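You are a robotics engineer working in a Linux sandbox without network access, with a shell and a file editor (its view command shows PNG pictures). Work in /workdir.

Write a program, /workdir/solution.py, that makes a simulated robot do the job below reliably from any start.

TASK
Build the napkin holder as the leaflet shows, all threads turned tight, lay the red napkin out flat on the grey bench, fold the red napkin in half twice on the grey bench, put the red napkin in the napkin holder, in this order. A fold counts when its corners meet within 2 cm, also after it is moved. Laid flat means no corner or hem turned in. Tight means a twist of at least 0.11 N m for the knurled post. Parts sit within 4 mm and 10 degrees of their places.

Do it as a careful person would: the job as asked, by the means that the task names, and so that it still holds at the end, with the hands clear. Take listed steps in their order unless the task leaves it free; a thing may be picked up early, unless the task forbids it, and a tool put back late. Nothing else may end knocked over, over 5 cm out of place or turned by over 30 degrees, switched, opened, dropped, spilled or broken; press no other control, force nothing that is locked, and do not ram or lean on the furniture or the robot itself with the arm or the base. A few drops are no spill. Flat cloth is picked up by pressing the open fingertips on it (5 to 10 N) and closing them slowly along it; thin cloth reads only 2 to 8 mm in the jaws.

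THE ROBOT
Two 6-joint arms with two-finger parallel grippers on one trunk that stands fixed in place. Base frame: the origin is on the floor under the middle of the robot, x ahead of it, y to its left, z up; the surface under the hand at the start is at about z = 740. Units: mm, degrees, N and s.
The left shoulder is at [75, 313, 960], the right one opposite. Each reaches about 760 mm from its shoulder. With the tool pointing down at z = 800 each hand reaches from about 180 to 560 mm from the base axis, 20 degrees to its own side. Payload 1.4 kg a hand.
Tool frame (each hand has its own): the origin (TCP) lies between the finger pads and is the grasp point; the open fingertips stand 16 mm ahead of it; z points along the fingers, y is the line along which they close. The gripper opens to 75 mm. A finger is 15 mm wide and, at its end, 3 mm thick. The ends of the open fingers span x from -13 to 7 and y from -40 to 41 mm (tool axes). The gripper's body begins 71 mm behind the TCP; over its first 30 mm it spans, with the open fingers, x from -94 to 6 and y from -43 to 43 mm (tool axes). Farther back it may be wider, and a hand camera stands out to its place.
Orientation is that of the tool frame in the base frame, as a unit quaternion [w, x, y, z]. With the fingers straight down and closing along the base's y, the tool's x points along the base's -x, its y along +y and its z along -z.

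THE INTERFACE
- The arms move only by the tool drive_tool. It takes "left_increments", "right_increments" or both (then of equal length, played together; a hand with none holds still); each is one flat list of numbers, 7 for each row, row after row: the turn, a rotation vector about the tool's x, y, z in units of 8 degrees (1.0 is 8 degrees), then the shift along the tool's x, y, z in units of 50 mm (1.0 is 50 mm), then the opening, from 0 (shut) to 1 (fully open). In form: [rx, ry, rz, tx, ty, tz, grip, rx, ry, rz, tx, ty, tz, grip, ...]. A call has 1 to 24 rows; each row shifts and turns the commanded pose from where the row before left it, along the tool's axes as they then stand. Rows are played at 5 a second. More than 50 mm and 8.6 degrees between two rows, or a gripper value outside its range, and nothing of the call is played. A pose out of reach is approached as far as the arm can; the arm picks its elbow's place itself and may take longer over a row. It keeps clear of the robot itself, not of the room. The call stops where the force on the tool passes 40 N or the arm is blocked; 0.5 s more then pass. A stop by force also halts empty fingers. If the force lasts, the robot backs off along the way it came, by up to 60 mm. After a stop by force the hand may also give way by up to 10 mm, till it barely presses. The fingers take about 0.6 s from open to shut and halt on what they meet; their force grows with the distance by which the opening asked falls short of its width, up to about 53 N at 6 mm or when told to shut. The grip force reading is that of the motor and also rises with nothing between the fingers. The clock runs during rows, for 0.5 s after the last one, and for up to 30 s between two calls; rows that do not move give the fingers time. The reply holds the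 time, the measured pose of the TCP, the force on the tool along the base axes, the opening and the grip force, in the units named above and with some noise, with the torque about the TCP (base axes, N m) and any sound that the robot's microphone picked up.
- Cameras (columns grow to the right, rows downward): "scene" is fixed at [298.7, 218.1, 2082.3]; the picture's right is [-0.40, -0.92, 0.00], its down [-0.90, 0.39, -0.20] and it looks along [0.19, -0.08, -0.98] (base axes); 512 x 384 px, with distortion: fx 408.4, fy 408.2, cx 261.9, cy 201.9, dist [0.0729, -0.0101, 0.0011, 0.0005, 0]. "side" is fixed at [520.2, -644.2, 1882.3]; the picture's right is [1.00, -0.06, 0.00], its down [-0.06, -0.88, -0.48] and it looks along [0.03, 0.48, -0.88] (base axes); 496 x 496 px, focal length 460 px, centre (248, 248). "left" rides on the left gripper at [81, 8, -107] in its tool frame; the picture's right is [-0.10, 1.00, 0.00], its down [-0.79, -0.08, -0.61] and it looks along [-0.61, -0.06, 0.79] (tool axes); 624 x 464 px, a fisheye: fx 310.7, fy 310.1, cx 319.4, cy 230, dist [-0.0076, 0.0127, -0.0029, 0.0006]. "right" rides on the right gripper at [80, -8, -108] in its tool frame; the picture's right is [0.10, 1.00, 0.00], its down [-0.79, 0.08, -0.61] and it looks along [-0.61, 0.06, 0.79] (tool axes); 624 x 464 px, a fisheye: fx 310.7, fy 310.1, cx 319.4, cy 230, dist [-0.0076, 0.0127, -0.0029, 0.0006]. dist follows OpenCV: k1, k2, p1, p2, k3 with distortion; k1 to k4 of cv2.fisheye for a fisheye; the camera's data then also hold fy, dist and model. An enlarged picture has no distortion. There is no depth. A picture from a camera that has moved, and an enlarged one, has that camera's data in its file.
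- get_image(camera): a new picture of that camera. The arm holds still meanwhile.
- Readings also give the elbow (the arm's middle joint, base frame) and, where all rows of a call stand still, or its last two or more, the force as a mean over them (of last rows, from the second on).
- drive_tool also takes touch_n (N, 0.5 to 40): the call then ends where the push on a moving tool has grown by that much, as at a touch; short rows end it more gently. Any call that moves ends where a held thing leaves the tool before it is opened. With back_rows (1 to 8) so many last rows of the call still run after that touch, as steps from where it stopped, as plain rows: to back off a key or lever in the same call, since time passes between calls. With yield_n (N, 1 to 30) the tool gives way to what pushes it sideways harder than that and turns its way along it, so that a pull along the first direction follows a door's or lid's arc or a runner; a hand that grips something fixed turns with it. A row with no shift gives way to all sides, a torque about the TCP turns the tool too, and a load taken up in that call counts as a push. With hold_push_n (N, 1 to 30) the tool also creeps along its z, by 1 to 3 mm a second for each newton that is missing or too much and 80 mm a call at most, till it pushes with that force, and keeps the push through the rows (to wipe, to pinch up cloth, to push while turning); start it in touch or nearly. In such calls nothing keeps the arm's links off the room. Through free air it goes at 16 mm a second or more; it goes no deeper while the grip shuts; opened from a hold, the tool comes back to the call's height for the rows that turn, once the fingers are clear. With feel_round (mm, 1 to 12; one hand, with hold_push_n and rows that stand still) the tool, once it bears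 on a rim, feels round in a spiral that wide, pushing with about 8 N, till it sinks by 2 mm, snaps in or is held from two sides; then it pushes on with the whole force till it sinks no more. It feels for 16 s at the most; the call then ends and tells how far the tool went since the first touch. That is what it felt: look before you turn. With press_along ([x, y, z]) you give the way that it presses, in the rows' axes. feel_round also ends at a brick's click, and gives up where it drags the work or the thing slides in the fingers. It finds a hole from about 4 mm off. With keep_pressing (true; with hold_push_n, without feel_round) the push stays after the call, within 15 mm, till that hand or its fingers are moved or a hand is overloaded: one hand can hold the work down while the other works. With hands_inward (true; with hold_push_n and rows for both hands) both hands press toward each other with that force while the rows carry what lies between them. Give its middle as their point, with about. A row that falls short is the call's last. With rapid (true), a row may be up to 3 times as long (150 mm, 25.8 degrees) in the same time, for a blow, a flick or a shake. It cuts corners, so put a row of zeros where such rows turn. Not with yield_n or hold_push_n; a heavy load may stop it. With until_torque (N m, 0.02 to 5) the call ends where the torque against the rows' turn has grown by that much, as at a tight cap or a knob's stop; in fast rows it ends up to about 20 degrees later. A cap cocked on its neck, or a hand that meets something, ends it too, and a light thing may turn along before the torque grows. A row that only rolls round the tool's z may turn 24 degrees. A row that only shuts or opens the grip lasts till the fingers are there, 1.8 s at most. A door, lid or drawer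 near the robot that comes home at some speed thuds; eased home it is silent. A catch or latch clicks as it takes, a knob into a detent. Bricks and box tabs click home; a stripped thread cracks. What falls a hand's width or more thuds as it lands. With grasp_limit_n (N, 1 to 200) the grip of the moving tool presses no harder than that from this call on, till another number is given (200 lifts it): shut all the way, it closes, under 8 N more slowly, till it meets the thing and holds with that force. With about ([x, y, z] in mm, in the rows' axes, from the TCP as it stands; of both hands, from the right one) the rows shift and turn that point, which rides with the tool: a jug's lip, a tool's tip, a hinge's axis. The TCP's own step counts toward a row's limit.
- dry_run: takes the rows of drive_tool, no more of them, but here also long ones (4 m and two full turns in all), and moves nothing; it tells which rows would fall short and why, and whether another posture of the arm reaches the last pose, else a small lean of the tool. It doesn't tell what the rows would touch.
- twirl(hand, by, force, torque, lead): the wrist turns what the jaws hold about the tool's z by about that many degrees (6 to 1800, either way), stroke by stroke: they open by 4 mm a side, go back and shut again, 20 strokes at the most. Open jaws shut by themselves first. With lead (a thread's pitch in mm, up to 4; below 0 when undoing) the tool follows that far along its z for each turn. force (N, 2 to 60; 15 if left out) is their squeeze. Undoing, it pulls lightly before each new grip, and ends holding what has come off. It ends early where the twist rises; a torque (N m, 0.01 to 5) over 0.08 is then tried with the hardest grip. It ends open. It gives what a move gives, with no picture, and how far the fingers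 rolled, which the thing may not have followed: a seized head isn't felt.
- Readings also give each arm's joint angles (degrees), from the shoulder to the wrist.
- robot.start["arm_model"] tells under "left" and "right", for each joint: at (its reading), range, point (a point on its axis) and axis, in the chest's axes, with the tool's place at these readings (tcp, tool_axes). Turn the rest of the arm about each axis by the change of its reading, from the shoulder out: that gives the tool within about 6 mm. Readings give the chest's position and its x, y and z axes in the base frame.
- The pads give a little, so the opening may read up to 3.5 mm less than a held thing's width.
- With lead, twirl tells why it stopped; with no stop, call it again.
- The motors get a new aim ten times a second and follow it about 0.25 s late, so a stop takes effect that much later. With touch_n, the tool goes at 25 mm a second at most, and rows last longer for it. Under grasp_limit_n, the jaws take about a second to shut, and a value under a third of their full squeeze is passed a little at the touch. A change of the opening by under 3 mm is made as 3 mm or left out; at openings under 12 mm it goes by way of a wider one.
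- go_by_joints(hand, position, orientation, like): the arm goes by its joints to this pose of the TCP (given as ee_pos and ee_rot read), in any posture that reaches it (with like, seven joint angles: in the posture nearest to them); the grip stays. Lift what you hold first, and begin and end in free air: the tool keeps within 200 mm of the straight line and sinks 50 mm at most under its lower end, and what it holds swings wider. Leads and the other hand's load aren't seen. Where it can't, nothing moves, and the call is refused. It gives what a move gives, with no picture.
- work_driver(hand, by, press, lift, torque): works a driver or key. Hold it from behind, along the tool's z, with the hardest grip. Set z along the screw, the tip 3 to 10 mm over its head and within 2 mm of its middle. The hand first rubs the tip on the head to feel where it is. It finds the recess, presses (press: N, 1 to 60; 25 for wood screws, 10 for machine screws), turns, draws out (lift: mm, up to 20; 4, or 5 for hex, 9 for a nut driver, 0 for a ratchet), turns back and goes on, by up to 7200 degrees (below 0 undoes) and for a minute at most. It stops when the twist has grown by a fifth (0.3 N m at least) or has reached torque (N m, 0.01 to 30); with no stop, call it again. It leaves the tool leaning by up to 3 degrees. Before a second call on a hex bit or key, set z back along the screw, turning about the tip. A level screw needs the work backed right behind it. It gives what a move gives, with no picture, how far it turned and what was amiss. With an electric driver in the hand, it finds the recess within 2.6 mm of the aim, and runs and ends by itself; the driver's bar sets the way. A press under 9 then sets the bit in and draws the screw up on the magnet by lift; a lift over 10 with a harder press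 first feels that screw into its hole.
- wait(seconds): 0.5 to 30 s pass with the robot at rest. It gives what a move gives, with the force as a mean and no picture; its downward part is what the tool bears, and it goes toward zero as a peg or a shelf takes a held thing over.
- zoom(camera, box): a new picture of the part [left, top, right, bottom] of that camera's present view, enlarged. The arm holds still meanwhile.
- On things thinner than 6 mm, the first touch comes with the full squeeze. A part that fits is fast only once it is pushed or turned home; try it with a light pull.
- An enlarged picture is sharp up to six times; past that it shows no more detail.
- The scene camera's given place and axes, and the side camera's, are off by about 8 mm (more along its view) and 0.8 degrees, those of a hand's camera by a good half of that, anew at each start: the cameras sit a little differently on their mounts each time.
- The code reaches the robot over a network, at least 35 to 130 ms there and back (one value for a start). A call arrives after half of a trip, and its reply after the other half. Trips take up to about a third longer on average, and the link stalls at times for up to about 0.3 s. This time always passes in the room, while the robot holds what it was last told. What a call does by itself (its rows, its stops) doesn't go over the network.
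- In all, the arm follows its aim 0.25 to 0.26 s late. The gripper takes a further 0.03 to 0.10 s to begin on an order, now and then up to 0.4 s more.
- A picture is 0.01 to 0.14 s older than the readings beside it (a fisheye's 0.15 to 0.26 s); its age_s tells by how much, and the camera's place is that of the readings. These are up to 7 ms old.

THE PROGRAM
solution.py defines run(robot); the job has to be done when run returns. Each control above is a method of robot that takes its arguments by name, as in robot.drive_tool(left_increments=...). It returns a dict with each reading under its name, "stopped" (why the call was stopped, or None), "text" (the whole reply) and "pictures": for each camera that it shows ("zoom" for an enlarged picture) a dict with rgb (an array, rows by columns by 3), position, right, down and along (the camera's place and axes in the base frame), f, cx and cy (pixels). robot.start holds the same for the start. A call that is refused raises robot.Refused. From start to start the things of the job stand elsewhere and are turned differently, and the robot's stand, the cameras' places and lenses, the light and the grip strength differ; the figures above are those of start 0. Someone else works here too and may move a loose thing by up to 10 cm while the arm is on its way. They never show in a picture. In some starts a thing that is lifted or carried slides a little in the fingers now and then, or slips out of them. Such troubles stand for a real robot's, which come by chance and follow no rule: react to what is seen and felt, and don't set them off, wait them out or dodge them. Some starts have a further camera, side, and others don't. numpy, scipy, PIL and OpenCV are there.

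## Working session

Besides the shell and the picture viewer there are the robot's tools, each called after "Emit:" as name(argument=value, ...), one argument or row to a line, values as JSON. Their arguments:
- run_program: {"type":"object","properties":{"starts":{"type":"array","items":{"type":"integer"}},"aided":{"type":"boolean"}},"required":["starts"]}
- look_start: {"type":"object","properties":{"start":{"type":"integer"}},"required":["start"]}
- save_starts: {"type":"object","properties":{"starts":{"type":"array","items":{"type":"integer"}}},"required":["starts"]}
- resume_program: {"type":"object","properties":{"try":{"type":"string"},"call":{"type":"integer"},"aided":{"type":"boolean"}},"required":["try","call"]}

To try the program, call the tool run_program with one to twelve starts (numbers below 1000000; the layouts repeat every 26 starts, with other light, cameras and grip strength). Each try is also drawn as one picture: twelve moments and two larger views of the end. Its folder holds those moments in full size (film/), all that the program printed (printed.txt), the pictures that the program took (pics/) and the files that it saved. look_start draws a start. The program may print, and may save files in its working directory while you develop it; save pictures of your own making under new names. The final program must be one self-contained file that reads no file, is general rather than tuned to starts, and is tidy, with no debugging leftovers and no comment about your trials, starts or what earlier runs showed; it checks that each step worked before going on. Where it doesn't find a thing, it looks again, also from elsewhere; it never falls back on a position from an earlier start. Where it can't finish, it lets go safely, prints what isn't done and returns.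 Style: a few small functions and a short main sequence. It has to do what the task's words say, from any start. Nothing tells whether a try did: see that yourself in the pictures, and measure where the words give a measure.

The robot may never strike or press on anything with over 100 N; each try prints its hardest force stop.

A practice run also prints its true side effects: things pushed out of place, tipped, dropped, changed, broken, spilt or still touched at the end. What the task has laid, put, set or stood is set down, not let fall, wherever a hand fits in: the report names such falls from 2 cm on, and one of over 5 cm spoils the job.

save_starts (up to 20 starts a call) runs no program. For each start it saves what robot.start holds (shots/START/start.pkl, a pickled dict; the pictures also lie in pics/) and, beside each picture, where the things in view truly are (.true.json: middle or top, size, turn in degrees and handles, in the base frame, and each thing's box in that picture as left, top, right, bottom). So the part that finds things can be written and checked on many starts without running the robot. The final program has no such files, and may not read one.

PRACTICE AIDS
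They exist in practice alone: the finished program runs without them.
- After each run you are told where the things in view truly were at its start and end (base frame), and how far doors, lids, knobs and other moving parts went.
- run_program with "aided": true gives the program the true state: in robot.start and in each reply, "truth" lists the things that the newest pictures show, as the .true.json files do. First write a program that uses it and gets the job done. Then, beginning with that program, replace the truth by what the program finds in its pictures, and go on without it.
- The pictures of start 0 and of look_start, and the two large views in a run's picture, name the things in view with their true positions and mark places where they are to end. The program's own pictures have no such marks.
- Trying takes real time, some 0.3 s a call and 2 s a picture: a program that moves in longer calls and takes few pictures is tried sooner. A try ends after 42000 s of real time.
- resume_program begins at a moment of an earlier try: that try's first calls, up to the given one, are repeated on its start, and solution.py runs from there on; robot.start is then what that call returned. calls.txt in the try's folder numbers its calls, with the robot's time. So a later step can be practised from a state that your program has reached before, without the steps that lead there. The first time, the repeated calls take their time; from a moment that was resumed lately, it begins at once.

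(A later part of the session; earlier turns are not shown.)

```bash
cd /workdir && ls && wc -l src/*.py
```

```text
a.png
build.py
cache
ck.txt
dev
old
pics
py
runs
shots
solution.py
src
start0
tests
   235 src/a_geometry.py
   165 src/a_vision.py
    64 src/a_zshapes.py
   192 src/b_robot.py
   178 src/c_plan.py
   205 src/d_survey.py
   326 src/e_parts.py
   634 src/f_assemble.py
    90 src/g_cloth.py
   227 src/h_handling.py
   104 src/i_napkin.py
  2420 total
```

```bash
cd /workdir && cat src/h_handling.py
```

```text
# ---------------------------------------------------------------- carrying the napkin
# Pinches hold the ends of a ridge. A ridge's pose has y along the ridge and x toward the cloth that trails.

FINGERTIPS = np.array([0.0, 0.0, 16.0])
PINCH_OPENING, PINCH_PRESS, PLEAT = 42.0, 12.0, 1.1  # jaws that are closer than PLEAT hold no pleat
LEANS = np.arange(0, 101, 2.5)

# Where a ridge goes as the hanging cloth is pulled out: back and up from its last place, in hanging lengths, and the fingers' lean.
# It hangs at the first two stops, goes fast through the next three, and touches down through the rest.
HEM_PULL = [(1.1, 1.09, 40), (1.1, 1.02, 40), (0.73, 0.91, 36), (0.42, 0.63, 25), (0.17, 0.33, 12),
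            (0.07, 0.22, 7), (0.07, 0.14, 5), (0.15, 0.03, 3), (0.15, 0.01, 0), (0, 0.01, 0)]
ROUGH_PULL = [(0.98, 1.12, 0), (0.98, 1.0, 0), (0.66, 0.86, -8), (0.36, 0.6, -16), (0.14, 0.27, -20), (0.03, 0.1, -20), (0, 0.04, -20)]
FOLD_PULL = [(1.24, 1.2, 15), (1.24, 1.03, 15), (0.7, 0.91, 18), (0.29, 0.52, 22), (0.11, 0.24, 26), (0, 0.06, 30)]


def within_reach(hand, tools, most=14.0, slack=5.0):
    """The tool poses, leaning outward about the fingertips as far as the reach needs, by `most` from one to the next."""
    tips = tools[:, :3, 3] + tools[:, :3, :3] @ FINGERTIPS
    axes = unit(np.cross((tips - shoulder(hand.side)) * [1, 1, 0], Z))

    def leant(leans):
        turns = Rotation.from_rotvec((axes * leans[..., None]).reshape(-1, 3), degrees=True).as_matrix()
        out = np.tile(tools, (len(leans), 1, 1, 1))
        out[..., :3, :3] = turns.reshape(len(leans), -1, 3, 3) @ tools[:, :3, :3]
        out[..., :3, 3] = tips - out[..., :3, :3] @ FINGERTIPS
        return out

    room = hand.slack(leant(LEANS[:, None]))
    need = LEANS[np.argmax(room >= np.minimum(slack, room.max(0)), 0)]
    order = np.arange(len(need))
    return leant((need - most * np.abs(order[:, None] - order)).max(1)[None])[0], need


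def hands_apart(rig, lefts, rights):
    """The least gap between the two arms, over pairs of tool poses."""
    gaps = []
    for tools in zip(lefts, rights):
        a, b = (arm_balls(hand, tool, PINCH_OPENING) for hand, tool in zip(rig.hands, tools))
        gaps.append(ball_gap(a[a[:, 3] > 7], b[b[:, 3] > 7]))
    return min(gaps)


def sweep(rig, stops, step=30.0, **options):
    """Move hands together through poses, given as equally long lists."""
    paths = {hand: [] for hand in stops}
    last = {hand: hand.aim for hand in stops}
    for goals in zip(*stops.values()):
        count = max(len(hand.line(goal, step, last[hand])) for hand, goal in zip(stops, goals))
        for hand, goal in zip(stops, goals):
            paths[hand] += [(blend(last[hand], goal, (i + 1) / count), hand.opening) for i in range(count)]
            last[hand] = goal
    return rig.drive(paths, **options)


def bench_room(room, points, overhang=0.0):
    """How far points of the bench top are from its edges and from the things on it."""
    edges = (BENCH_SIZE / 2 + overhang - np.abs(carry(inv(room.bench), points)[..., :2])).min(-1)
    things = room.clutter + [Block(room.holder, (HOLDER_HALF, HOLDER_HALF, 99)), Block(room.board, (*BOARD_HALF, 99))]
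    return np.min([edges] + [block.distance(points) for block in things], 0)


def free_place(room, size, yaw, wanted, overhang=0.0):
    """A place for a rectangle of cloth, clear of other things and near a wanted point."""
    spots = carry(turn(Z, yaw), box(*(np.linspace(-s / 2, s / 2, 11) for s in size), (0,)))
    middles = box(np.arange(300, 620, 10), np.arange(-200, 240, 10), (CLOTH_Z,))
    margins = bench_room(room, middles[:, None] + spots, overhang).min(1)
    scores = np.minimum(margins, 18 + margins / 10) - norm((middles[:, :2] - wanted) * [0.15, 0.05])
    return flat_pose(*middles[scores.argmax(), :2], yaw, CLOTH_Z)


Pinch = collections.namedtuple("Pinch", "place closing cost exact skew", defaults=(0.0, True, 0.0))  # skew: of the cloth there, to the ridge


class Carry:
    """A way for the hands to take the napkin by a ridge and bring that through `stops`. `pinches` gives the choices for each of its ends."""

    def __init__(self, room, pinches, inward, widest=0.0):
        self.room, self.grips, self.cost = room, {}, np.inf
        places = np.array([choices[0].place for choices in pinches])
        if len(places) == 2:
            inward = square_to(places[1] - places[0]) * np.sign(square_to(places[1] - places[0]) @ inward)
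        self.start = flat_pose(*places.mean(0), heading(inward), CLOTH_Z)
        self.span = self.width = norm(places[-1] - places[0])
        self.widest = max(widest, self.span) * (len(places) - 1)
        self.pinches = {np.sign(square_to(inward) @ (choices[0].place - places.mean(0))): choices for choices in pinches}
        self.shifts = dict.fromkeys(room.rig.hands, 0.0)

    def tools(self, hand, sign, pinch, grip, span):
        righting = swivel(Z, -pinch.skew * np.clip(np.arange(len(self.stops) - 1) / 2, 0, 1))
        tools, leans = within_reach(hand, self.stops[1:] @ shift(y=sign * span / 2) @ righting @ grip)
        return np.r_[[self.start @ shift(y=sign * self.span / 2) @ grip], tools], leans

    def ways(self, hand, sign, most=9):
        """The cheapest ways in which a hand can carry one end: (cost, tool poses, pinch, grip)."""
        found = []
        options = [(pinch.cost + (lean / 13) ** 2, pinch, flat_pose(*pinch.place, heading(pinch.closing), CLOTH_Z) @ turn(X, lean) @ turn(Z, yaw) @ DOWN @ pose(-FINGERTIPS))
                   for pinch in self.pinches[sign] for lean in (0, 10, -10, 20, -20, 30, -30, 40, -40) for yaw in (90, -90)]
        for cost, pinch, tool in sorted(options, key=lambda option: option[0]):
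            if len(found) < most and hand.slack(tool) > 2.5:
                grip = inv(self.start @ shift(y=sign * self.span / 2)) @ tool
                tools, leans = (np.concatenate(part) for part in zip(*[self.tools(hand, sign, pinch, grip, span) for span in {self.span, self.widest}]))
                margin = hand.slack(tools).min()
                if margin > 1:
                    margin = min(margin, self.room.clearance(hand, moved(tools, 8 * Z), PINCH_OPENING, other=False).min())
                if margin > 1:
                    found.append((cost + leans.max() / 6 + leans[-1] / 4 + 2 * max(0, 5 - margin), tools, pinch, grip))
        return found

    def plan(self, hand=None):
        """Choose the grips, for both hands or for the given one; the cost stays infinite where there are none."""
        hands = [hand] if hand else self.room.rig.hands
        signs = [0] if hand else [hand.side * np.sign(self.stops[:, 1, 1].sum()) for hand in hands]
        for ways in sorted(itertools.product(*map(self.ways, hands, signs)), key=lambda ways: sum(way[0] for way in ways)):
            cost = sum(way[0] for way in ways)
            if cost < self.cost and len(ways) == 2:
                gap = hands_apart(self.room.rig, ways[0][1], ways[1][1])
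                cost += np.inf if gap < 6 else max(0, 25 - gap) / 2
            if cost < self.cost:
                self.cost, self.grips = cost, {hand: (sign, *way[2:]) for hand, sign, way in zip(hands, signs, ways)}
        return self

    def paths(self, first, last=None):
        return {hand: moved(self.tools(hand, *grip, self.width)[0][first:last], self.shifts[hand]) for hand, grip in self.grips.items()}


class Drape(Carry):
    """Pinch the napkin, lift it till it hangs, and pull it out on the bench."""

    def __init__(self, room, pinches, inward, end, depth, pull, widest=0.0):
        super().__init__(room, pinches, inward, widest)
        self.end, self.pull = end, pull
        hang, height = end @ shift(pull[0][0] * depth), pull[0][1] * depth + 45
        lift = [blend(self.start, hang, share) @ shift(z=z) @ turn(Y, -share * pull[0][2])
                for share, z in ((0, 0), (0, 50), (0.2, 0.55 * height), (0.4, height), (0.7, height), (1, height))]
        self.stops = np.array(lift + [end @ shift(x * depth, 0, z * depth) @ turn(Y, -lean) for x, z, lean in pull])

    def held(self):
        return all(hand.width > PLEAT for hand in self.grips)

    def play(self, cloth):
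        rig = self.room.rig
        self.shifts = pinch_up(self.room, cloth, {hand: (path[0], self.grips[hand][1]) for hand, path in self.paths(0, 1).items()})
        print("   lift", sweep(rig, self.paths(1, 6), 40), [hand.width for hand in self.grips])
        if self.widest > self.span and self.held():
            self.stretch()
        sweep(rig, self.paths(6, 7))
        rig.update(rig.robot.wait(seconds=1.0))
        watch_hang(self)
        sweep(rig, self.paths(7, 8), 15)
        print("   pull", rig.drive({hand: [(tool, 0) for tool in path] for hand, path in self.paths(8, 11).items()}, rapid=True))
        print("   down", sweep(rig, self.paths(11), 14), [hand.width for hand in self.grips])
        if self.pull is not FOLD_PULL:
            rig.drive({hand: [(moved(hand.aim, -width / 2 * self.end[:3, 0]), width) for width in (13, 26, 40, 55)] for hand in self.grips})
        else:
            rig.drive({hand: [(backed(hand.aim, by), width) for by, width in ((0, 14), (15, 22), (40, 22))] for hand in self.grips})
        sweep(rig, {hand: [moved(hand.aim, 25 * Z), path[0]] for hand, path in self.paths(9, 10).items()}, 45)

    def stretch(self):
        """Move the hands apart till the soft arms begin to lag, as the cloth between them comes taut."""
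        left, right = self.room.rig.hands
        lags = [norm(at(left.aim) - at(right.aim)) - norm(at(left.pose) - at(right.pose))]
        while self.width < self.widest and self.held() and lags[-1] < min(lags) + 7:
            self.width = min(self.width + 12, self.widest)
            sweep(self.room.rig, self.paths(5, 6))
            lags.append(norm(at(left.aim) - at(right.aim)) - norm(at(left.pose) - at(right.pose)))
        self.width -= max(0, lags[-1] - min(lags) - 5)
        print("   stretch", round(self.span), round(self.width), np.round(lags), left.width, right.width)


class Slide(Carry):
    """Press a fingertip of each hand on the napkin, and turn and shift it on the bench."""

    def __init__(self, room, start, end, span):
        spots = carry(start, [(0, span / 2, 0), (0, -span / 2, 0)])[:, :2]
        super().__init__(room, [[Pinch(spot, way) for way in start[:2, :2].T] for spot in spots], start[:2, 0])
        self.stops = np.array([blend(start, end, share) for share in np.linspace(0, 1, 17)])

    def play(self, cloth):
        rig, paths = self.room.rig, self.paths(0)
        for hand, path in paths.items():
            travel(self.room, hand, moved(path[0], 45 * Z), 0)
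        sweep(rig, {hand: [moved(path[0], 8 * Z)] for hand, path in paths.items()}, 20)
        rig.drive({hand: [(hand.pushing(tool, -4 * Z, FINGERTIPS), 0) for tool in [path[0]] * 3 + list(path) + [path[-1]]] for hand, path in paths.items()})
        sweep(rig, {hand: [moved(path[-1], rise * Z) for rise in (3, 10, 50)] for hand, path in paths.items()}, 20)


def watch_hang(drape):
    pass


def pinch_up(room, cloth, targets):
    """Pinch a pleat with each hand at its (tool pose, pinch); returns by how much the hands' own cameras corrected these."""
    rig, shifts = room.rig, {hand: np.zeros(3) for hand in targets}
    for hand, (tool, _) in targets.items():
        travel(room, hand, moved(tool, 45 * Z), PINCH_OPENING)
    for tilt in (1.5, 3.0, 0.0):
        tools = {hand: moved(tool @ pose(FINGERTIPS) @ turn(X, tilt * np.sign(tool[:2, 1] @ pinch.closing)) @ pose(-FINGERTIPS), 4 * Z)
                 for hand, (tool, pinch) in targets.items()}
        sweep(rig, {hand: [moved(tool, shifts[hand])] for hand, tool in tools.items()}, 20)
        rig.settle({hand: moved(tool, shifts[hand]) for hand, tool in tools.items()}, 2.0, 1)
        shifts.update({hand: seen_shift(hand, cloth, pinch.place, shifts[hand]) for hand, (_, pinch) in targets.items() if pinch.exact})
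        rig.settle({hand: moved(tool, shifts[hand]) for hand, tool in tools.items()}, 1.3, 3)
        press_and_close(rig, list(tools))
        print("   pinched", tilt, [(hand.name, hand.width) for hand in tools])
        targets = {hand: target for hand, target in targets.items() if hand.width < PLEAT}
        if not targets:
            return shifts
        let_go(rig, targets, 10)
    let_go(rig, shifts, 60)
    raise Mishap("a pinch did not take")


def press_and_close(rig, hands):
    """Press the open fingertips on the cloth and close them slowly, with a jiggle that keeps the joints from sticking."""
    rests = {hand: moved(hand.aim, -6 * Z) for hand in hands}
    pressed = {hand: [hand.pushing(rest, -share * PINCH_PRESS * Z, FINGERTIPS) for share in (0, 0.3, 0.6, 1, 1)] for hand, rest in rests.items()}
    rig.drive({hand: [(tool, PINCH_OPENING) for tool in tools] for hand, tools in pressed.items()})
    widths = [*np.arange(PINCH_OPENING - 5, 11, -5), 0, 0]
    if rig.drive({hand: [(tools[-1] @ shift(0.6 * (i % 2)), width) for i, width in enumerate(widths)] for hand, tools in pressed.items()}):
        rig.drive({hand: [(tools[-1], hand.width)] * 2 + [(tools[-1], 0)] * 3 for hand, tools in pressed.items()})
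    sweep(rig, {hand: [rest] for hand, rest in rests.items()}, 15)


def let_go(rig, hands, height):
    rig.drive({hand: [(moved(hand.aim, rise * Z), width) for rise, width in ((6, 0), (6, PINCH_OPENING), (6, PINCH_OPENING), (height, PINCH_OPENING))] for hand in hands})
```

```bash
cd /workdir && cat src/i_napkin.py && cat tests/cloth_common.py && cat tests/fold4.py
```

```text
# ---------------------------------------------------------------- spreading and folding the napkin

HEM_INSET = 7.0 + PINCH_OPENING / 2  # from the held hem to the middle of a pinch
SIDE_INSET = 11.0


def tip_pinches(cloth, tip, inward, neat):
    """The ways to pinch at a tip of the outline, for a ridge that has the cloth on its inward side."""
    pinches = []
    if tip.true > 0.4:
        hem, side = sorted(tip.ways, key=lambda way: way @ inward)
        skew = wrap(heading(side) - heading(inward))
        pinches += [Pinch(tip.place + SIDE_INSET * hem + HEM_INSET * side, turn(Z, by)[:2, :2] @ side, abs(by) / 2, True, skew) for by in (0, 12, -12)]
    spots = tip.place + box(range(-50, 51, 3), range(-50, 51, 3), (0,))[:, :2]
    for by in () if neat else (0, 30, -30, 60, -60, 90):
        closing = turn(Z, by)[:2, :2] @ inward
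        depth = np.minimum(*(cloth.read(cloth.depth, spots + s * PINCH_OPENING / 2 * closing) for s in (1, -1)))
        misses = norm(spots - tip.place) + 50 * np.maximum(0, 10 - depth)
        pinches.append(Pinch(spots[misses.argmin()], closing, abs(by) / 8 + misses.min() / 4, False))
    return sorted(pinches, key=lambda pinch: pinch.cost)


def holds(room, cloth):
    """Pairs of tips by which to lift the napkin, with their promise: true corners, a hem between them, and a wide span."""
    for a, b in itertools.combinations(cloth.tips, 2):
        span, along = norm(b.place - a.place), unit(b.place - a.place)
        inward = square_to(along) * np.sign((cloth.centre - a.place) @ square_to(along))
        beyond = ((a.place - cloth.outline) @ inward).max()
        hem = max(tip.true * (max(tip.ways @ way) > 0.97) for tip, way in ((a, along), (b, -along))) * (beyond < 20)
        if 150 < span < NAPKIN + 25:
            yield 100 * (a.true + b.true) + 70 * hem + 0.4 * span - 0.7 * beyond - 0.3 * (a.angle + b.angle) + 10 * room.whims(()), a, b, inward


def plan_spread(room, cloth, may_finish):
    """The most promising lift. Held by two true corners, the napkin is pulled toward the robot and should come to lie flat.
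    Else it is pulled away, which leaves the corners that hung lowest near at hand."""
    yaw, depth = heading(room.bench[:, 0]), NAPKIN - HEM_INSET - PINCH_OPENING / 2
    toward = free_place(room, (NAPKIN, NAPKIN), yaw, (410, 20)) @ shift(NAPKIN / 2 - depth)
    away = free_place(room, (depth, NAPKIN + 50), yaw + 180, (440, 30)) @ shift(-depth / 2)
    best = (-np.inf, None)
    for promise, a, b, inward in sorted(holds(room, cloth), key=lambda hold: -hold[0])[:40]:
        for neat in (True, False)[not (may_finish and min(a.true, b.true) > 0.4 and inward[0] > 0):]:
            if promise + 100 * neat - 15 > best[0]:
                pinches = [tip_pinches(cloth, tip, inward, neat) for tip in (a, b)]
                way = (inward, toward, depth, HEM_PULL) if neat else (-inward * np.sign(inward[0]), away, depth, ROUGH_PULL)
                drape = Drape(room, pinches, *way, NAPKIN).plan()
                print("   hold", a.place.round(), b.place.round(), round(a.true, 1), round(b.true, 1), round(promise), round(heading(inward)), neat, drape.cost)
                best = max(best, (promise + 100 * neat - drape.cost, drape), key=lambda choice: choice[0])
    for tip in sorted(cloth.tips, key=lambda tip: tip.angle - 100 * tip.true + 10 * room.whims(())):
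        for hand in room.rig.hands if best[1] is None else ():
            drape = Drape(room, [tip_pinches(cloth, tip, unit(cloth.centre - tip.place), False)], -X[:2], away, depth, ROUGH_PULL).plan(hand)
            best = max(best, (-drape.cost, drape), key=lambda choice: choice[0])
    require(best[1], "no part of the napkin is within reach")
    return best[1]


def flat_corners(cloth):
    """The four corners, in turn, if the napkin lies flat with no corner or hem turned in."""
    corners = np.array([tip.place for tip in cloth.tips if tip.true > 0.3])
    if len(corners) == 4 and cloth.share > 0.985:
        hems = np.linspace(corners, np.roll(corners, 1, 0), 24)
        if norm(hems[-1] - hems[0]).min() > NAPKIN - 18 and norm(hems[..., None, :] - cloth.outline).min(-1).max() < 12:
            return corners
    return None


def middle_pinch(cloth, middle, inward, inset):
    """The pinch astride the stripe that runs in from the middle of an edge."""
    along = square_to(inward) * np.sign(square_to(inward)[0])
    spots = middle + np.arange(-20, 21)[:, None] * along
    reds = sum(cloth.read(cloth.red, spots + depth * inward) for depth in range(16, 40, 3))
    line = spots[ndimage.gaussian_filter1d(reds, 2.5).argmin()] + np.arange(-5, 60)[:, None] * inward
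    return Pinch(line[np.argmax(cloth.read(cloth.depth, line) >= inset)], along)


def fold_drape(room, pinches):
    """Lift the napkin by its middle line, so that the halves hang side by side, and pull them out together."""
    depth, span = (NAPKIN - PINCH_OPENING) / 2, norm(pinches[0].place - pinches[1].place)
    middle = free_place(room, (NAPKIN / 2, span + 50), heading(room.bench[:, 0]), (400, 0))
    return Drape(room, [[pinch] for pinch in pinches], middle[:2, 0], middle @ shift(NAPKIN / 4 - depth), depth, FOLD_PULL).plan()


def plan_fold(room, cloth, second):
    frame, size = cloth.rectangle()
    across = 0 if second else np.abs(frame[1, :2]).argmax()
    way = frame[:2, across]
    return fold_drape(room, [middle_pinch(cloth, at(frame)[:2] + s * size[across] / 2 * way, -s * way, SIDE_INSET + 3 * second) for s in (1, -1)])


def plan_turn(room, cloth):
    """Turn the once folded napkin on the bench, so that both hands reach the middle of its long edges."""
    start = cloth.rectangle()[0]
    start = flat_pose(*at(start)[:2], heading(start[:, 0] * np.sign(start[0, 0])), CLOTH_Z)
    best = (np.inf, None)
    for by in (45, -45, 60, -60, 75, -75):
        end = free_place(room, (NAPKIN / 2, NAPKIN), heading(room.bench[:, 0]) + by, (390, 40 - 80 * np.sign(by)), 45)
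        fold = fold_drape(room, [Pinch(carry(end, (s * (NAPKIN / 4 - SIDE_INSET - 5), 0, 0))[:2], end[:2, 1]) for s in (1, -1)])
        slide = Slide(room, start, end, 210).plan()
        print("   turn", by, at(end), slide.cost, fold.cost)
        best = min(best, (slide.cost / 2 + fold.cost + 2 * room.whims(()), slide), key=lambda choice: choice[0])
    require(best[1], "the folded napkin cannot be turned")
    return best[1]
def loose_blocks(room):
    """dev: unassembled parts as obstacles, from the truth"""
    out = []
    for t in room.rig.robot.truth:
        if 'centre' in t and t['name'] in ('wire rail', 'name plate', 'knurled post'):
            half = {'wire rail': (5, 85, 72), 'name plate': (40, 5, 50), 'knurled post': (22, 22, 30)}[t['name']]
            out.append(Block(flat_pose(*(np.array(t['centre']) + room.off)[:2], t['yaw']), half))
    return out
def unbuilt(robot):
    room = surveyed(robot); park(room, *room.rig.hands); find_clutter(room); room.heap = []
    room.clutter += loose_blocks(room)
    return room
_zoom = Rig.zoom
def _zoom2(s, *a, **k):
    s.last_zoom = _zoom(s, *a, **k); return s.last_zoom
Rig.zoom = _zoom2
def look(room, name):
    c = find_napkin(room); z = room.rig.last_zoom
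    z.truth = things(room.rig, 'red napkin'); z.grey = room.grey; z.off = room.off; keep(z, name); c.view = z; c.name = name
    c.open = z.truth[0]['lies_open'] if z.truth else -1; c.tc = np.array(z.truth[0]['own_corners']) + room.off if z.truth else np.zeros((4, 3))
    checkpoint(room, name); clock(room, f'{name} open {c.open} share {c.share:.2f}')
    return c
def mark(c, d):
    p = [g[1].place for g in d.grips.values()]; c.view.marks = [(p[0], p[-1])] + [(g[1].place - 19 * g[1].closing, g[1].place + 19 * g[1].closing) for g in d.grips.values()]; keep(c.view, c.name)
    print('   plan', round(d.cost), [(h.name, at(t[0])[:2].round().tolist(), round(heading(t[0][:3, 0])), [round(float(np.degrees(np.arccos(-p[2, 2])))) for p in t[[0, 6, -1]]]) for h, t in {h: d.tools(h, *g, d.span)[0] for h, g in d.grips.items()}.items()], at(d.end).round())
def gaps(tc): return [round(float(norm(tc[a] - tc[b]))) for a, b in itertools.combinations(range(4), 2)]
def relink(room):
    for p in room.parts: p.kind = {'post': POST, 'rail': RAIL}.get(p.kind.name, PLATE); p.balls = p.kind.balls
def pair_gaps(tc):
    return sorted(gaps(tc))
@guard
def run(robot):
    room = unbuilt(robot); story = []; neat = False
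    try:
        for k in range(8):
            c = look(room, f'r{k}'); story.append(f'{c.open}')
            if flat_corners(c) is not None: story.append('FLAT'); break
            if k == 7: return
            try:
                d = plan_spread(room, c, not neat or c.share > 0.8); mark(c, d); neat = d.pull is HEM_PULL
                story.append(('N' if neat else 'r') + str(len(d.grips))); d.play(c)
            except Mishap as e:
                print(e); story.append(f'[{str(e)[:22]}]'); room.mishaps += 1
        room.mishaps = 0
        d = plan_fold(room, c, False); mark(c, d); d.play(c)
        c = look(room, 'f1'); story.append(f'f1 {pair_gaps(c.tc)[:2]} {c.rectangle()[1].round()}')
        plan_turn(room, c).play(c)
        c = look(room, 't'); story.append(f't {pair_gaps(c.tc)[:2]} {c.rectangle()[1].round()}')
        d = plan_fold(room, c, True); mark(c, d); d.play(c)
        c = look(room, 'f2'); story.append(f'f2 {pair_gaps(c.tc)} {c.rectangle()[1].round()}')
    finally: say(' '.join(story))
```

```bash
cd /workdir && cat src/g_cloth.py && cat dev/rows.sh && bash dev/rows.sh 062 300 "2 24 9 11" r0@ r1@ r2@ r3@ r4@ r5@; ls -la a.png
```

```text
# ---------------------------------------------------------------- seeing the napkin

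NAPKIN, CLOTH_Z = 368.0, BENCH_Z + 2
Tip = collections.namedtuple("Tip", "place ways angle true")  # a kink of the outline; `true` is near 1 at a flat corner of the napkin


def redness(logs):
    """High on the napkin, low on its stripes, and about nil on grey and on wood."""
    return logs @ np.float32([1.0, -1.7, 0.7])


def square_to(way):
    return np.array([-way[1], way[0]])


class Cloth:
    """The napkin as it lies in a plan of the bench."""

    def __init__(self, plan, grey):
        self.plan, cell = plan, plan.cell
        red = redness(plan.logs - grey)
        self.red = red = (red - np.median(red[plan.seen & (red < 0.2)])) * plan.seen
        strong = cv2.morphologyEx(np.uint8(red > 0.35), cv2.MORPH_OPEN, disc(3 / cell))
        mask = cv2.morphologyEx(strong, cv2.MORPH_CLOSE, disc(16 / cell)) | cv2.dilate(strong, disc(16 / cell)) & (red > 0.08)
        mask = np.uint8(cv2.GaussianBlur(np.float32(mask), (0, 0), 2 / cell) > 0.7)
        contour = max(cv2.findContours(mask, cv2.RETR_EXTERNAL, cv2.CHAIN_APPROX_NONE)[0], key=cv2.contourArea, default=None)
        require(contour is not None and cv2.contourArea(contour) * cell ** 2 > 8000, "the napkin is not in sight")
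        self.mask = cv2.drawContours(np.zeros_like(mask), [contour], 0, 1, -1)
        self.depth = cv2.distanceTransform(self.mask, cv2.DIST_L2, 5) * cell
        self.share = self.mask.sum() * (cell / NAPKIN) ** 2
        self.centre = plan.place(np.argwhere(self.mask).mean(0))
        line = ndimage.gaussian_filter1d(plan.place(contour[:, 0, ::-1]), 1.5, axis=0, mode="wrap")
        gone = np.r_[0, np.cumsum(norm(np.diff(line, axis=0)))]
        self.outline = np.stack([np.interp(np.arange(0, gone[-1]), gone, c) for c in line.T], -1)
        slope = sum(part * cv2.Sobel(cv2.GaussianBlur(red, (0, 0), 1.5 / cell), -1, *order) for part, order in ((1, (0, 1)), (1j, (1, 0))))
        self.weave = slope ** 4 / (np.abs(slope) ** 2 + 1e-6) * (self.depth > 5)

    def read(self, image, points):
        cells = self.plan.cells(points)[..., ::-1]
        return sample(np.float32(image), cells.reshape(len(cells), -1, 2)).reshape(cells.shape[:-1])

    def squareness(self, where, way):
        """From -1 to 1, how well the stripes in a part of the plan run along and across a direction."""
        weave = self.weave[where]
        return (weave.sum() / complex(*unit(way)) ** 4).real / (np.abs(weave).sum() + 1e-3)

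    def tips(self, arm=26):
        ahead, behind = (unit(np.roll(self.outline, s, 0) - self.outline) for s in (-arm, arm))
        angles = np.degrees(np.arccos(np.clip((ahead * behind).sum(1), -1, 1)))
        angles[self.read(self.mask, self.outline + 8 * unit(ahead + behind)) < 0.5] = 180
        return [self.tip(i, angles[i]) for i in np.flatnonzero((angles == ndimage.minimum_filter1d(angles, arm, mode="wrap")) & (angles < 155))]

    def tip(self, index, angle):
        sides = [np.take(self.outline, index + s * np.arange(8, 52), 0, mode="wrap") for s in (1, -1)]
        ways = np.array([unit(side[22:].mean(0) - side[:22].mean(0)) for side in sides])
        bent = max(np.ptp(side @ square_to(way)) for side, way in zip(sides, ways))
        place = sides[0].mean(0) + ways[0] * np.linalg.lstsq(np.c_[ways[0], -ways[1]], sides[1].mean(0) - sides[0].mean(0), rcond=None)[0][0]
        stripes = self.squareness(norm(self.plan.points[..., :2] - place) < 70, turn(Z, 45)[:2, :2] @ ways.sum(0))
        flaws = np.array([abs(ways[0] @ ways[1]) / 0.35, bent / 7, norm(place - self.outline[index]) / 12, (1 - stripes) / 0.7])
        return Tip(place if flaws[2] < 0.7 else self.outline[index], ways, angle, float(np.exp(-(flaws ** 4).sum())))

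    def rectangle(self):
        """The pose of the smallest rectangle round the napkin, with y along its longer sides, and its size."""
        middle, size, angle = cv2.minAreaRect(np.float32(self.outline))
        return flat_pose(*middle, angle + 90 * (size[0] > size[1])), np.sort(size)


def find_napkin(room):
    """Look at the napkin from above, with the hands out of the way."""
    park(room, *room.rig.hands)
    wide = room.rig.overview()
    outline = Cloth(bench_plan(room, wide, CLOTH_Z, 2.0), room.grey).outline
    low, high = outline.min(0) - 30, outline.max(0) + 30
    near = room.rig.zoom(wide, box(*zip(low, high), (CLOTH_Z,)))
    return Cloth(Plan(near, CLOTH_Z, low, high, 1.0), room.grey)


def seen_shift(hand, cloth, place, guess, reach=18):
    """How far the hand's own camera finds the cloth round a place from where the plan has it."""
    view = hand.picture()
    plan = Plan(view, CLOTH_Z, place + guess[:2] - 64, place + guess[:2] + 64, 1.0)
    valid = plan.seen & ~shaded(plan, view, place_balls(hand.pose, hand_balls(hand.width)[:-8]))
    points = np.dstack(np.mgrid[:128 + 2 * reach, :128 + 2 * reach]) + plan.low - reach - guess[:2]
    scores = cv2.matchTemplate(cloth.read(cloth.red, points), cv2.GaussianBlur(redness(plan.logs), (0, 0), 1.5), cv2.TM_CCOEFF_NORMED, mask=np.uint8(valid))
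    best = np.unravel_index(np.nan_to_num(scores).argmax(), scores.shape)
    print("   seen", hand.name, reach - np.array(best), scores[best], valid.mean())
    return guess + np.r_[reach - np.array(best), 0.0] * (scores[best] > 0.75)
#!/bin/bash
# rows.sh RUN size "starts" names... : one row per start
python3 - "$@" <<'PY'
import sys,os; sys.path.insert(0,'/workdir/dev')
from vc import *
run,size,starts,names=sys.argv[1],int(sys.argv[2]),sys.argv[3].split(),sys.argv[4:]
rows=[]
for s in starts:
    row=[]
    for n in names:
        r=f'{run}_start{s}'; tile=np.zeros((size,size,3),np.uint8)
        if os.path.exists(f'/workdir/runs/{r}/{n.rstrip("@")}.png'):
            if n.endswith('@'):
                c=cl(r,n[:-1]); im=drawcloth(c,c.tc,1,28); n+=' %.2f'%c.open
            else: im=np.array(Image.open(f'/workdir/runs/{r}/{n}.png').convert('RGB'))
            k=size/max(*im.shape[:2],430*('@' in n)); im=cv2.resize(im,None,fx=k,fy=k,interpolation=cv2.INTER_AREA)[:size,:size]; tile[:im.shape[0],:im.shape[1]]=im
            cv2.putText(tile,f'{s} {n}',(2,size-5),0,.45,(255,255,0),1)
        row.append(tile)
    rows.append(np.hstack(row))
save('/workdir/a.png',np.vstack(rows))
PY
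-rw-r--r-- 1 agent agent 2355983 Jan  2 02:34 a.png
```

```bash
cd /workdir && cat src/b_robot.py
```

```text
# ---------------------------------------------------------------- moving the arms

JAW_SPAN = 75.0
JOINT_STIFFNESS = np.array([1.2, 1.2, 1.2, 0.3, 0.2, 0.2])  # N m per degree
FLEX = 0.35  # mm per N by which the arm bends beyond its motors


class Hand:
    """One arm. Poses are true ones: the motors' readings corrected by `offsets` and `base`."""

    def __init__(self, rig, name, side):
        self.rig, self.name, self.side = rig, name, side
        self.offsets, self.base = np.zeros(6), np.zeros(3)
        self.update(rig.robot.start)
        self.command = self.read.copy()
        self.opening = self.width
        self.mount = inv(self.read) @ View(rig.robot.start["pictures"][name]).pose
        self.part = self.grip = self.grasp = None

    def update(self, reply):
        w, x, y, z = reply[self.name + "_ee_rot"]
        self.read = pose(reply[self.name + "_ee_pos"], Rotation.from_quat([x, y, z, w]).as_matrix())
        self.width = reply[self.name + "_grip_width"]
        self.force = np.array(reply.get(self.name + "_mean force", reply[self.name + "_wrist_force"]))

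    def true(self, read):
        q = inverse(self.side, read)
        return moved(forward(self.side, q + self.offsets) @ inv(forward(self.side, q)) @ read, self.base)

    def motors(self, tool):
        """What the motors read at one or many true poses."""
        q = self.joints(tool)
        return forward(self.side, q) @ inv(forward(self.side, q + self.offsets)) @ moved(tool, -self.base)

    def joints(self, tools):
        """Motor angles for one or many true poses."""
        tools = np.array(tools)
        tools[..., :3, 3] -= self.base
        return inverse(self.side, tools) - self.offsets

    def slack(self, tools):
        return joint_slack(self.joints(tools))

    @property
    def pose(self):
        return self.true(self.read)

    @property
    def aim(self):
        return self.true(self.command)

    def line(self, goal, step=45.0, start=None):
        """Poses along the straight way to the goal."""
        start = self.aim if start is None else start
        length, angle = apart(start, goal)
        count = int(max(1, np.ceil(length / step), np.ceil(angle / 7.5)))
        return [blend(start, goal, (i + 1) / count) for i in range(count)]

    def arc(self, goal, start=None):
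        """Poses along the way on which all joints turn evenly."""
        start = self.aim if start is None else start
        q0, q1 = self.joints(start), self.joints(goal)
        count = max(2, int(np.abs(q1 - q0).max() / 7))
        while True:
            path = [moved(forward(self.side, q + self.offsets), self.base) for q in np.linspace(q0, q1, count + 1)]
            steps = np.array([apart(a, b) for a, b in zip(path, path[1:])]).max(0) / [45, 7.5]
            if steps.max() <= 1:
                return path[1:]
            count = max(count + 1, int(count * steps.max()))

    def rows(self, path):
        """Turn (pose, opening) pairs into increments, and advance the commanded pose."""
        out = []
        for goal, opening in path:
            if self.slack(goal) < -8:
                raise Mishap(f"the {self.name} hand cannot reach {at(goal).round()}")
            command = self.motors(goal)
            step = untwist(inv(self.command) @ command)
            out += [*(step[3:] / 8), *(step[:3] / 50), np.clip(opening / JAW_SPAN, 0, 1)]
            self.command, self.opening = command, opening
        return [float(v) for v in out]

    def follow(self, poses, opening=None, **options):
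        opening = self.opening if opening is None else opening
        return self.rig.drive({self: [(p, opening) for p in poses]}, **options)

    def go(self, goal, step=45.0, opening=None, **options):
        return self.follow(self.line(goal, step), opening, **options)

    def nudge(self, by, step=45.0, **options):
        return self.go(moved(self.aim, by), step, **options)

    def jaws(self, opening, **options):
        """Set the opening and give the fingers time."""
        self.follow([self.aim] * 2, opening, **options)
        return self.width

    def settle(self, goal, within=1.0, tries=5):
        return self.rig.settle({self: goal}, within, tries)

    def corrected(self, goal, gain=0.8, most=18.0):
        """The aim that should bring the soft joints from where they rest to the goal."""
        q = self.joints(self.aim) + gain * (self.joints(goal) - self.joints(self.pose))
        aim = moved(forward(self.side, q + self.offsets), self.base) if joint_slack(q) > 0 else goal
        return aim if apart(aim, goal)[0] < most else goal

    def pushing(self, tool, force, point=(0, 0, 0)):
        """The aim that makes the soft joints bear on something at this pose with a force at a point of the tool."""
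        q = self.joints(tool) + self.offsets
        ways = [carry(forward(self.side, q + 0.01 * e) - forward(self.side, q), point) for e in np.eye(6)]
        torques = np.array(ways) @ force / np.radians(0.01) / 1000
        return moved(forward(self.side, q + torques / JOINT_STIFFNESS), self.base)

    def picture(self):
        return self.mounted(self.rig.picture(self.name))

    def mounted(self, view):
        view.hand, view.tool, view.width = self, self.pose, self.width
        view.pose = view.tool @ self.mount
        return view


class Rig:
    """The robot with both hands and its cameras."""

    def __init__(self, robot):
        self.robot = robot
        self.left, self.right = Hand(self, "left", 1), Hand(self, "right", -1)
        self.hands = (self.left, self.right)
        self.scene_pose = View(robot.start["pictures"]["scene"]).pose
        self.heard = ""

    def other(self, hand):
        return self.left if hand is self.right else self.right

    def update(self, reply):
        for hand in self.hands:
            hand.update(reply)
            if hand.part is not None:
                hand.part.pose = hand.pose @ hand.grasp
        self.reply = reply
        self.heard += reply.get("heard") or ""
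        return reply

    def drive(self, paths, **options):
        """Play (pose, opening) pairs for one or both hands; returns why they were cut short, if they were."""
        count = max(len(path) for path in paths.values())
        paths = {hand: [(hand.aim, None)] + path + path[-1:] * (count - len(path)) for hand, path in paths.items()}
        longest = np.array([47.0, 8.1]) * (3 if options.get("rapid") else 1)
        cuts = np.max([[np.ceil(apart(a, b) / longest + 1e-6).max() for (a, _), (b, _) in zip(path, path[1:])] for path in paths.values()], 0)
        paths = {hand: [(blend(a, b, (i + 1) / n), opening) for (a, _), (b, opening), n in zip(path, path[1:], cuts) for i in range(int(n))]
                 for hand, path in paths.items()}
        for first in range(0, int(cuts.sum()), 24):
            rows = {hand.name + "_increments": hand.rows(path[first:first + 24]) for hand, path in paths.items()}
            reply = self.update(self.robot.drive_tool(**rows, **options))
            short = [hand for hand in paths if hand.name + " hand out of reach" in reply["text"]]
            for hand in paths if reply["stopped"] else short:
                hand.command = hand.read.copy()
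            if reply["stopped"] or short:
                return reply["stopped"] or "out of reach"
        return None

    def settle(self, goals, within=1.0, tries=5):
        """Correct the aims till the hands rest at their goals."""
        for _ in range(tries):
            off = {hand: goal for hand, goal in goals.items()
                   if np.any(np.array(apart(hand.pose, goal)) > [within, 0.5 * within])}
            if not off:
                break
            self.drive({hand: [(p, hand.opening) for p in hand.line(hand.corrected(goal))] for hand, goal in off.items()})

    def picture(self, camera):
        return View(self.robot.get_image(camera=camera)["pictures"][camera])

    def overview(self):
        view = self.picture("scene")
        view.pose = self.scene_pose
        return view

    def zoom(self, view, points, least=80):
        """An enlarged picture of the part of a view that holds the points."""
        pixels = np.clip(view.project(points), 0, view.size)
        half = np.maximum(np.ptp(pixels, axis=0) / 2 + 6, least / 2 * view.size / view.size.max())
        half = np.minimum(half, view.size / 2)
        middle = np.clip((pixels.min(0) + pixels.max(0)) / 2, half, view.size - half)
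        corners = [int(round(v)) for v in np.r_[middle - half, middle + half]]
        camera = view.hand.name if view.hand else "scene"
        near = View(self.robot.zoom(camera=camera, box=corners)["pictures"]["zoom"])
        near.pose, near.hand, near.tool, near.width = view.pose, view.hand, view.tool, view.width
        return near
```

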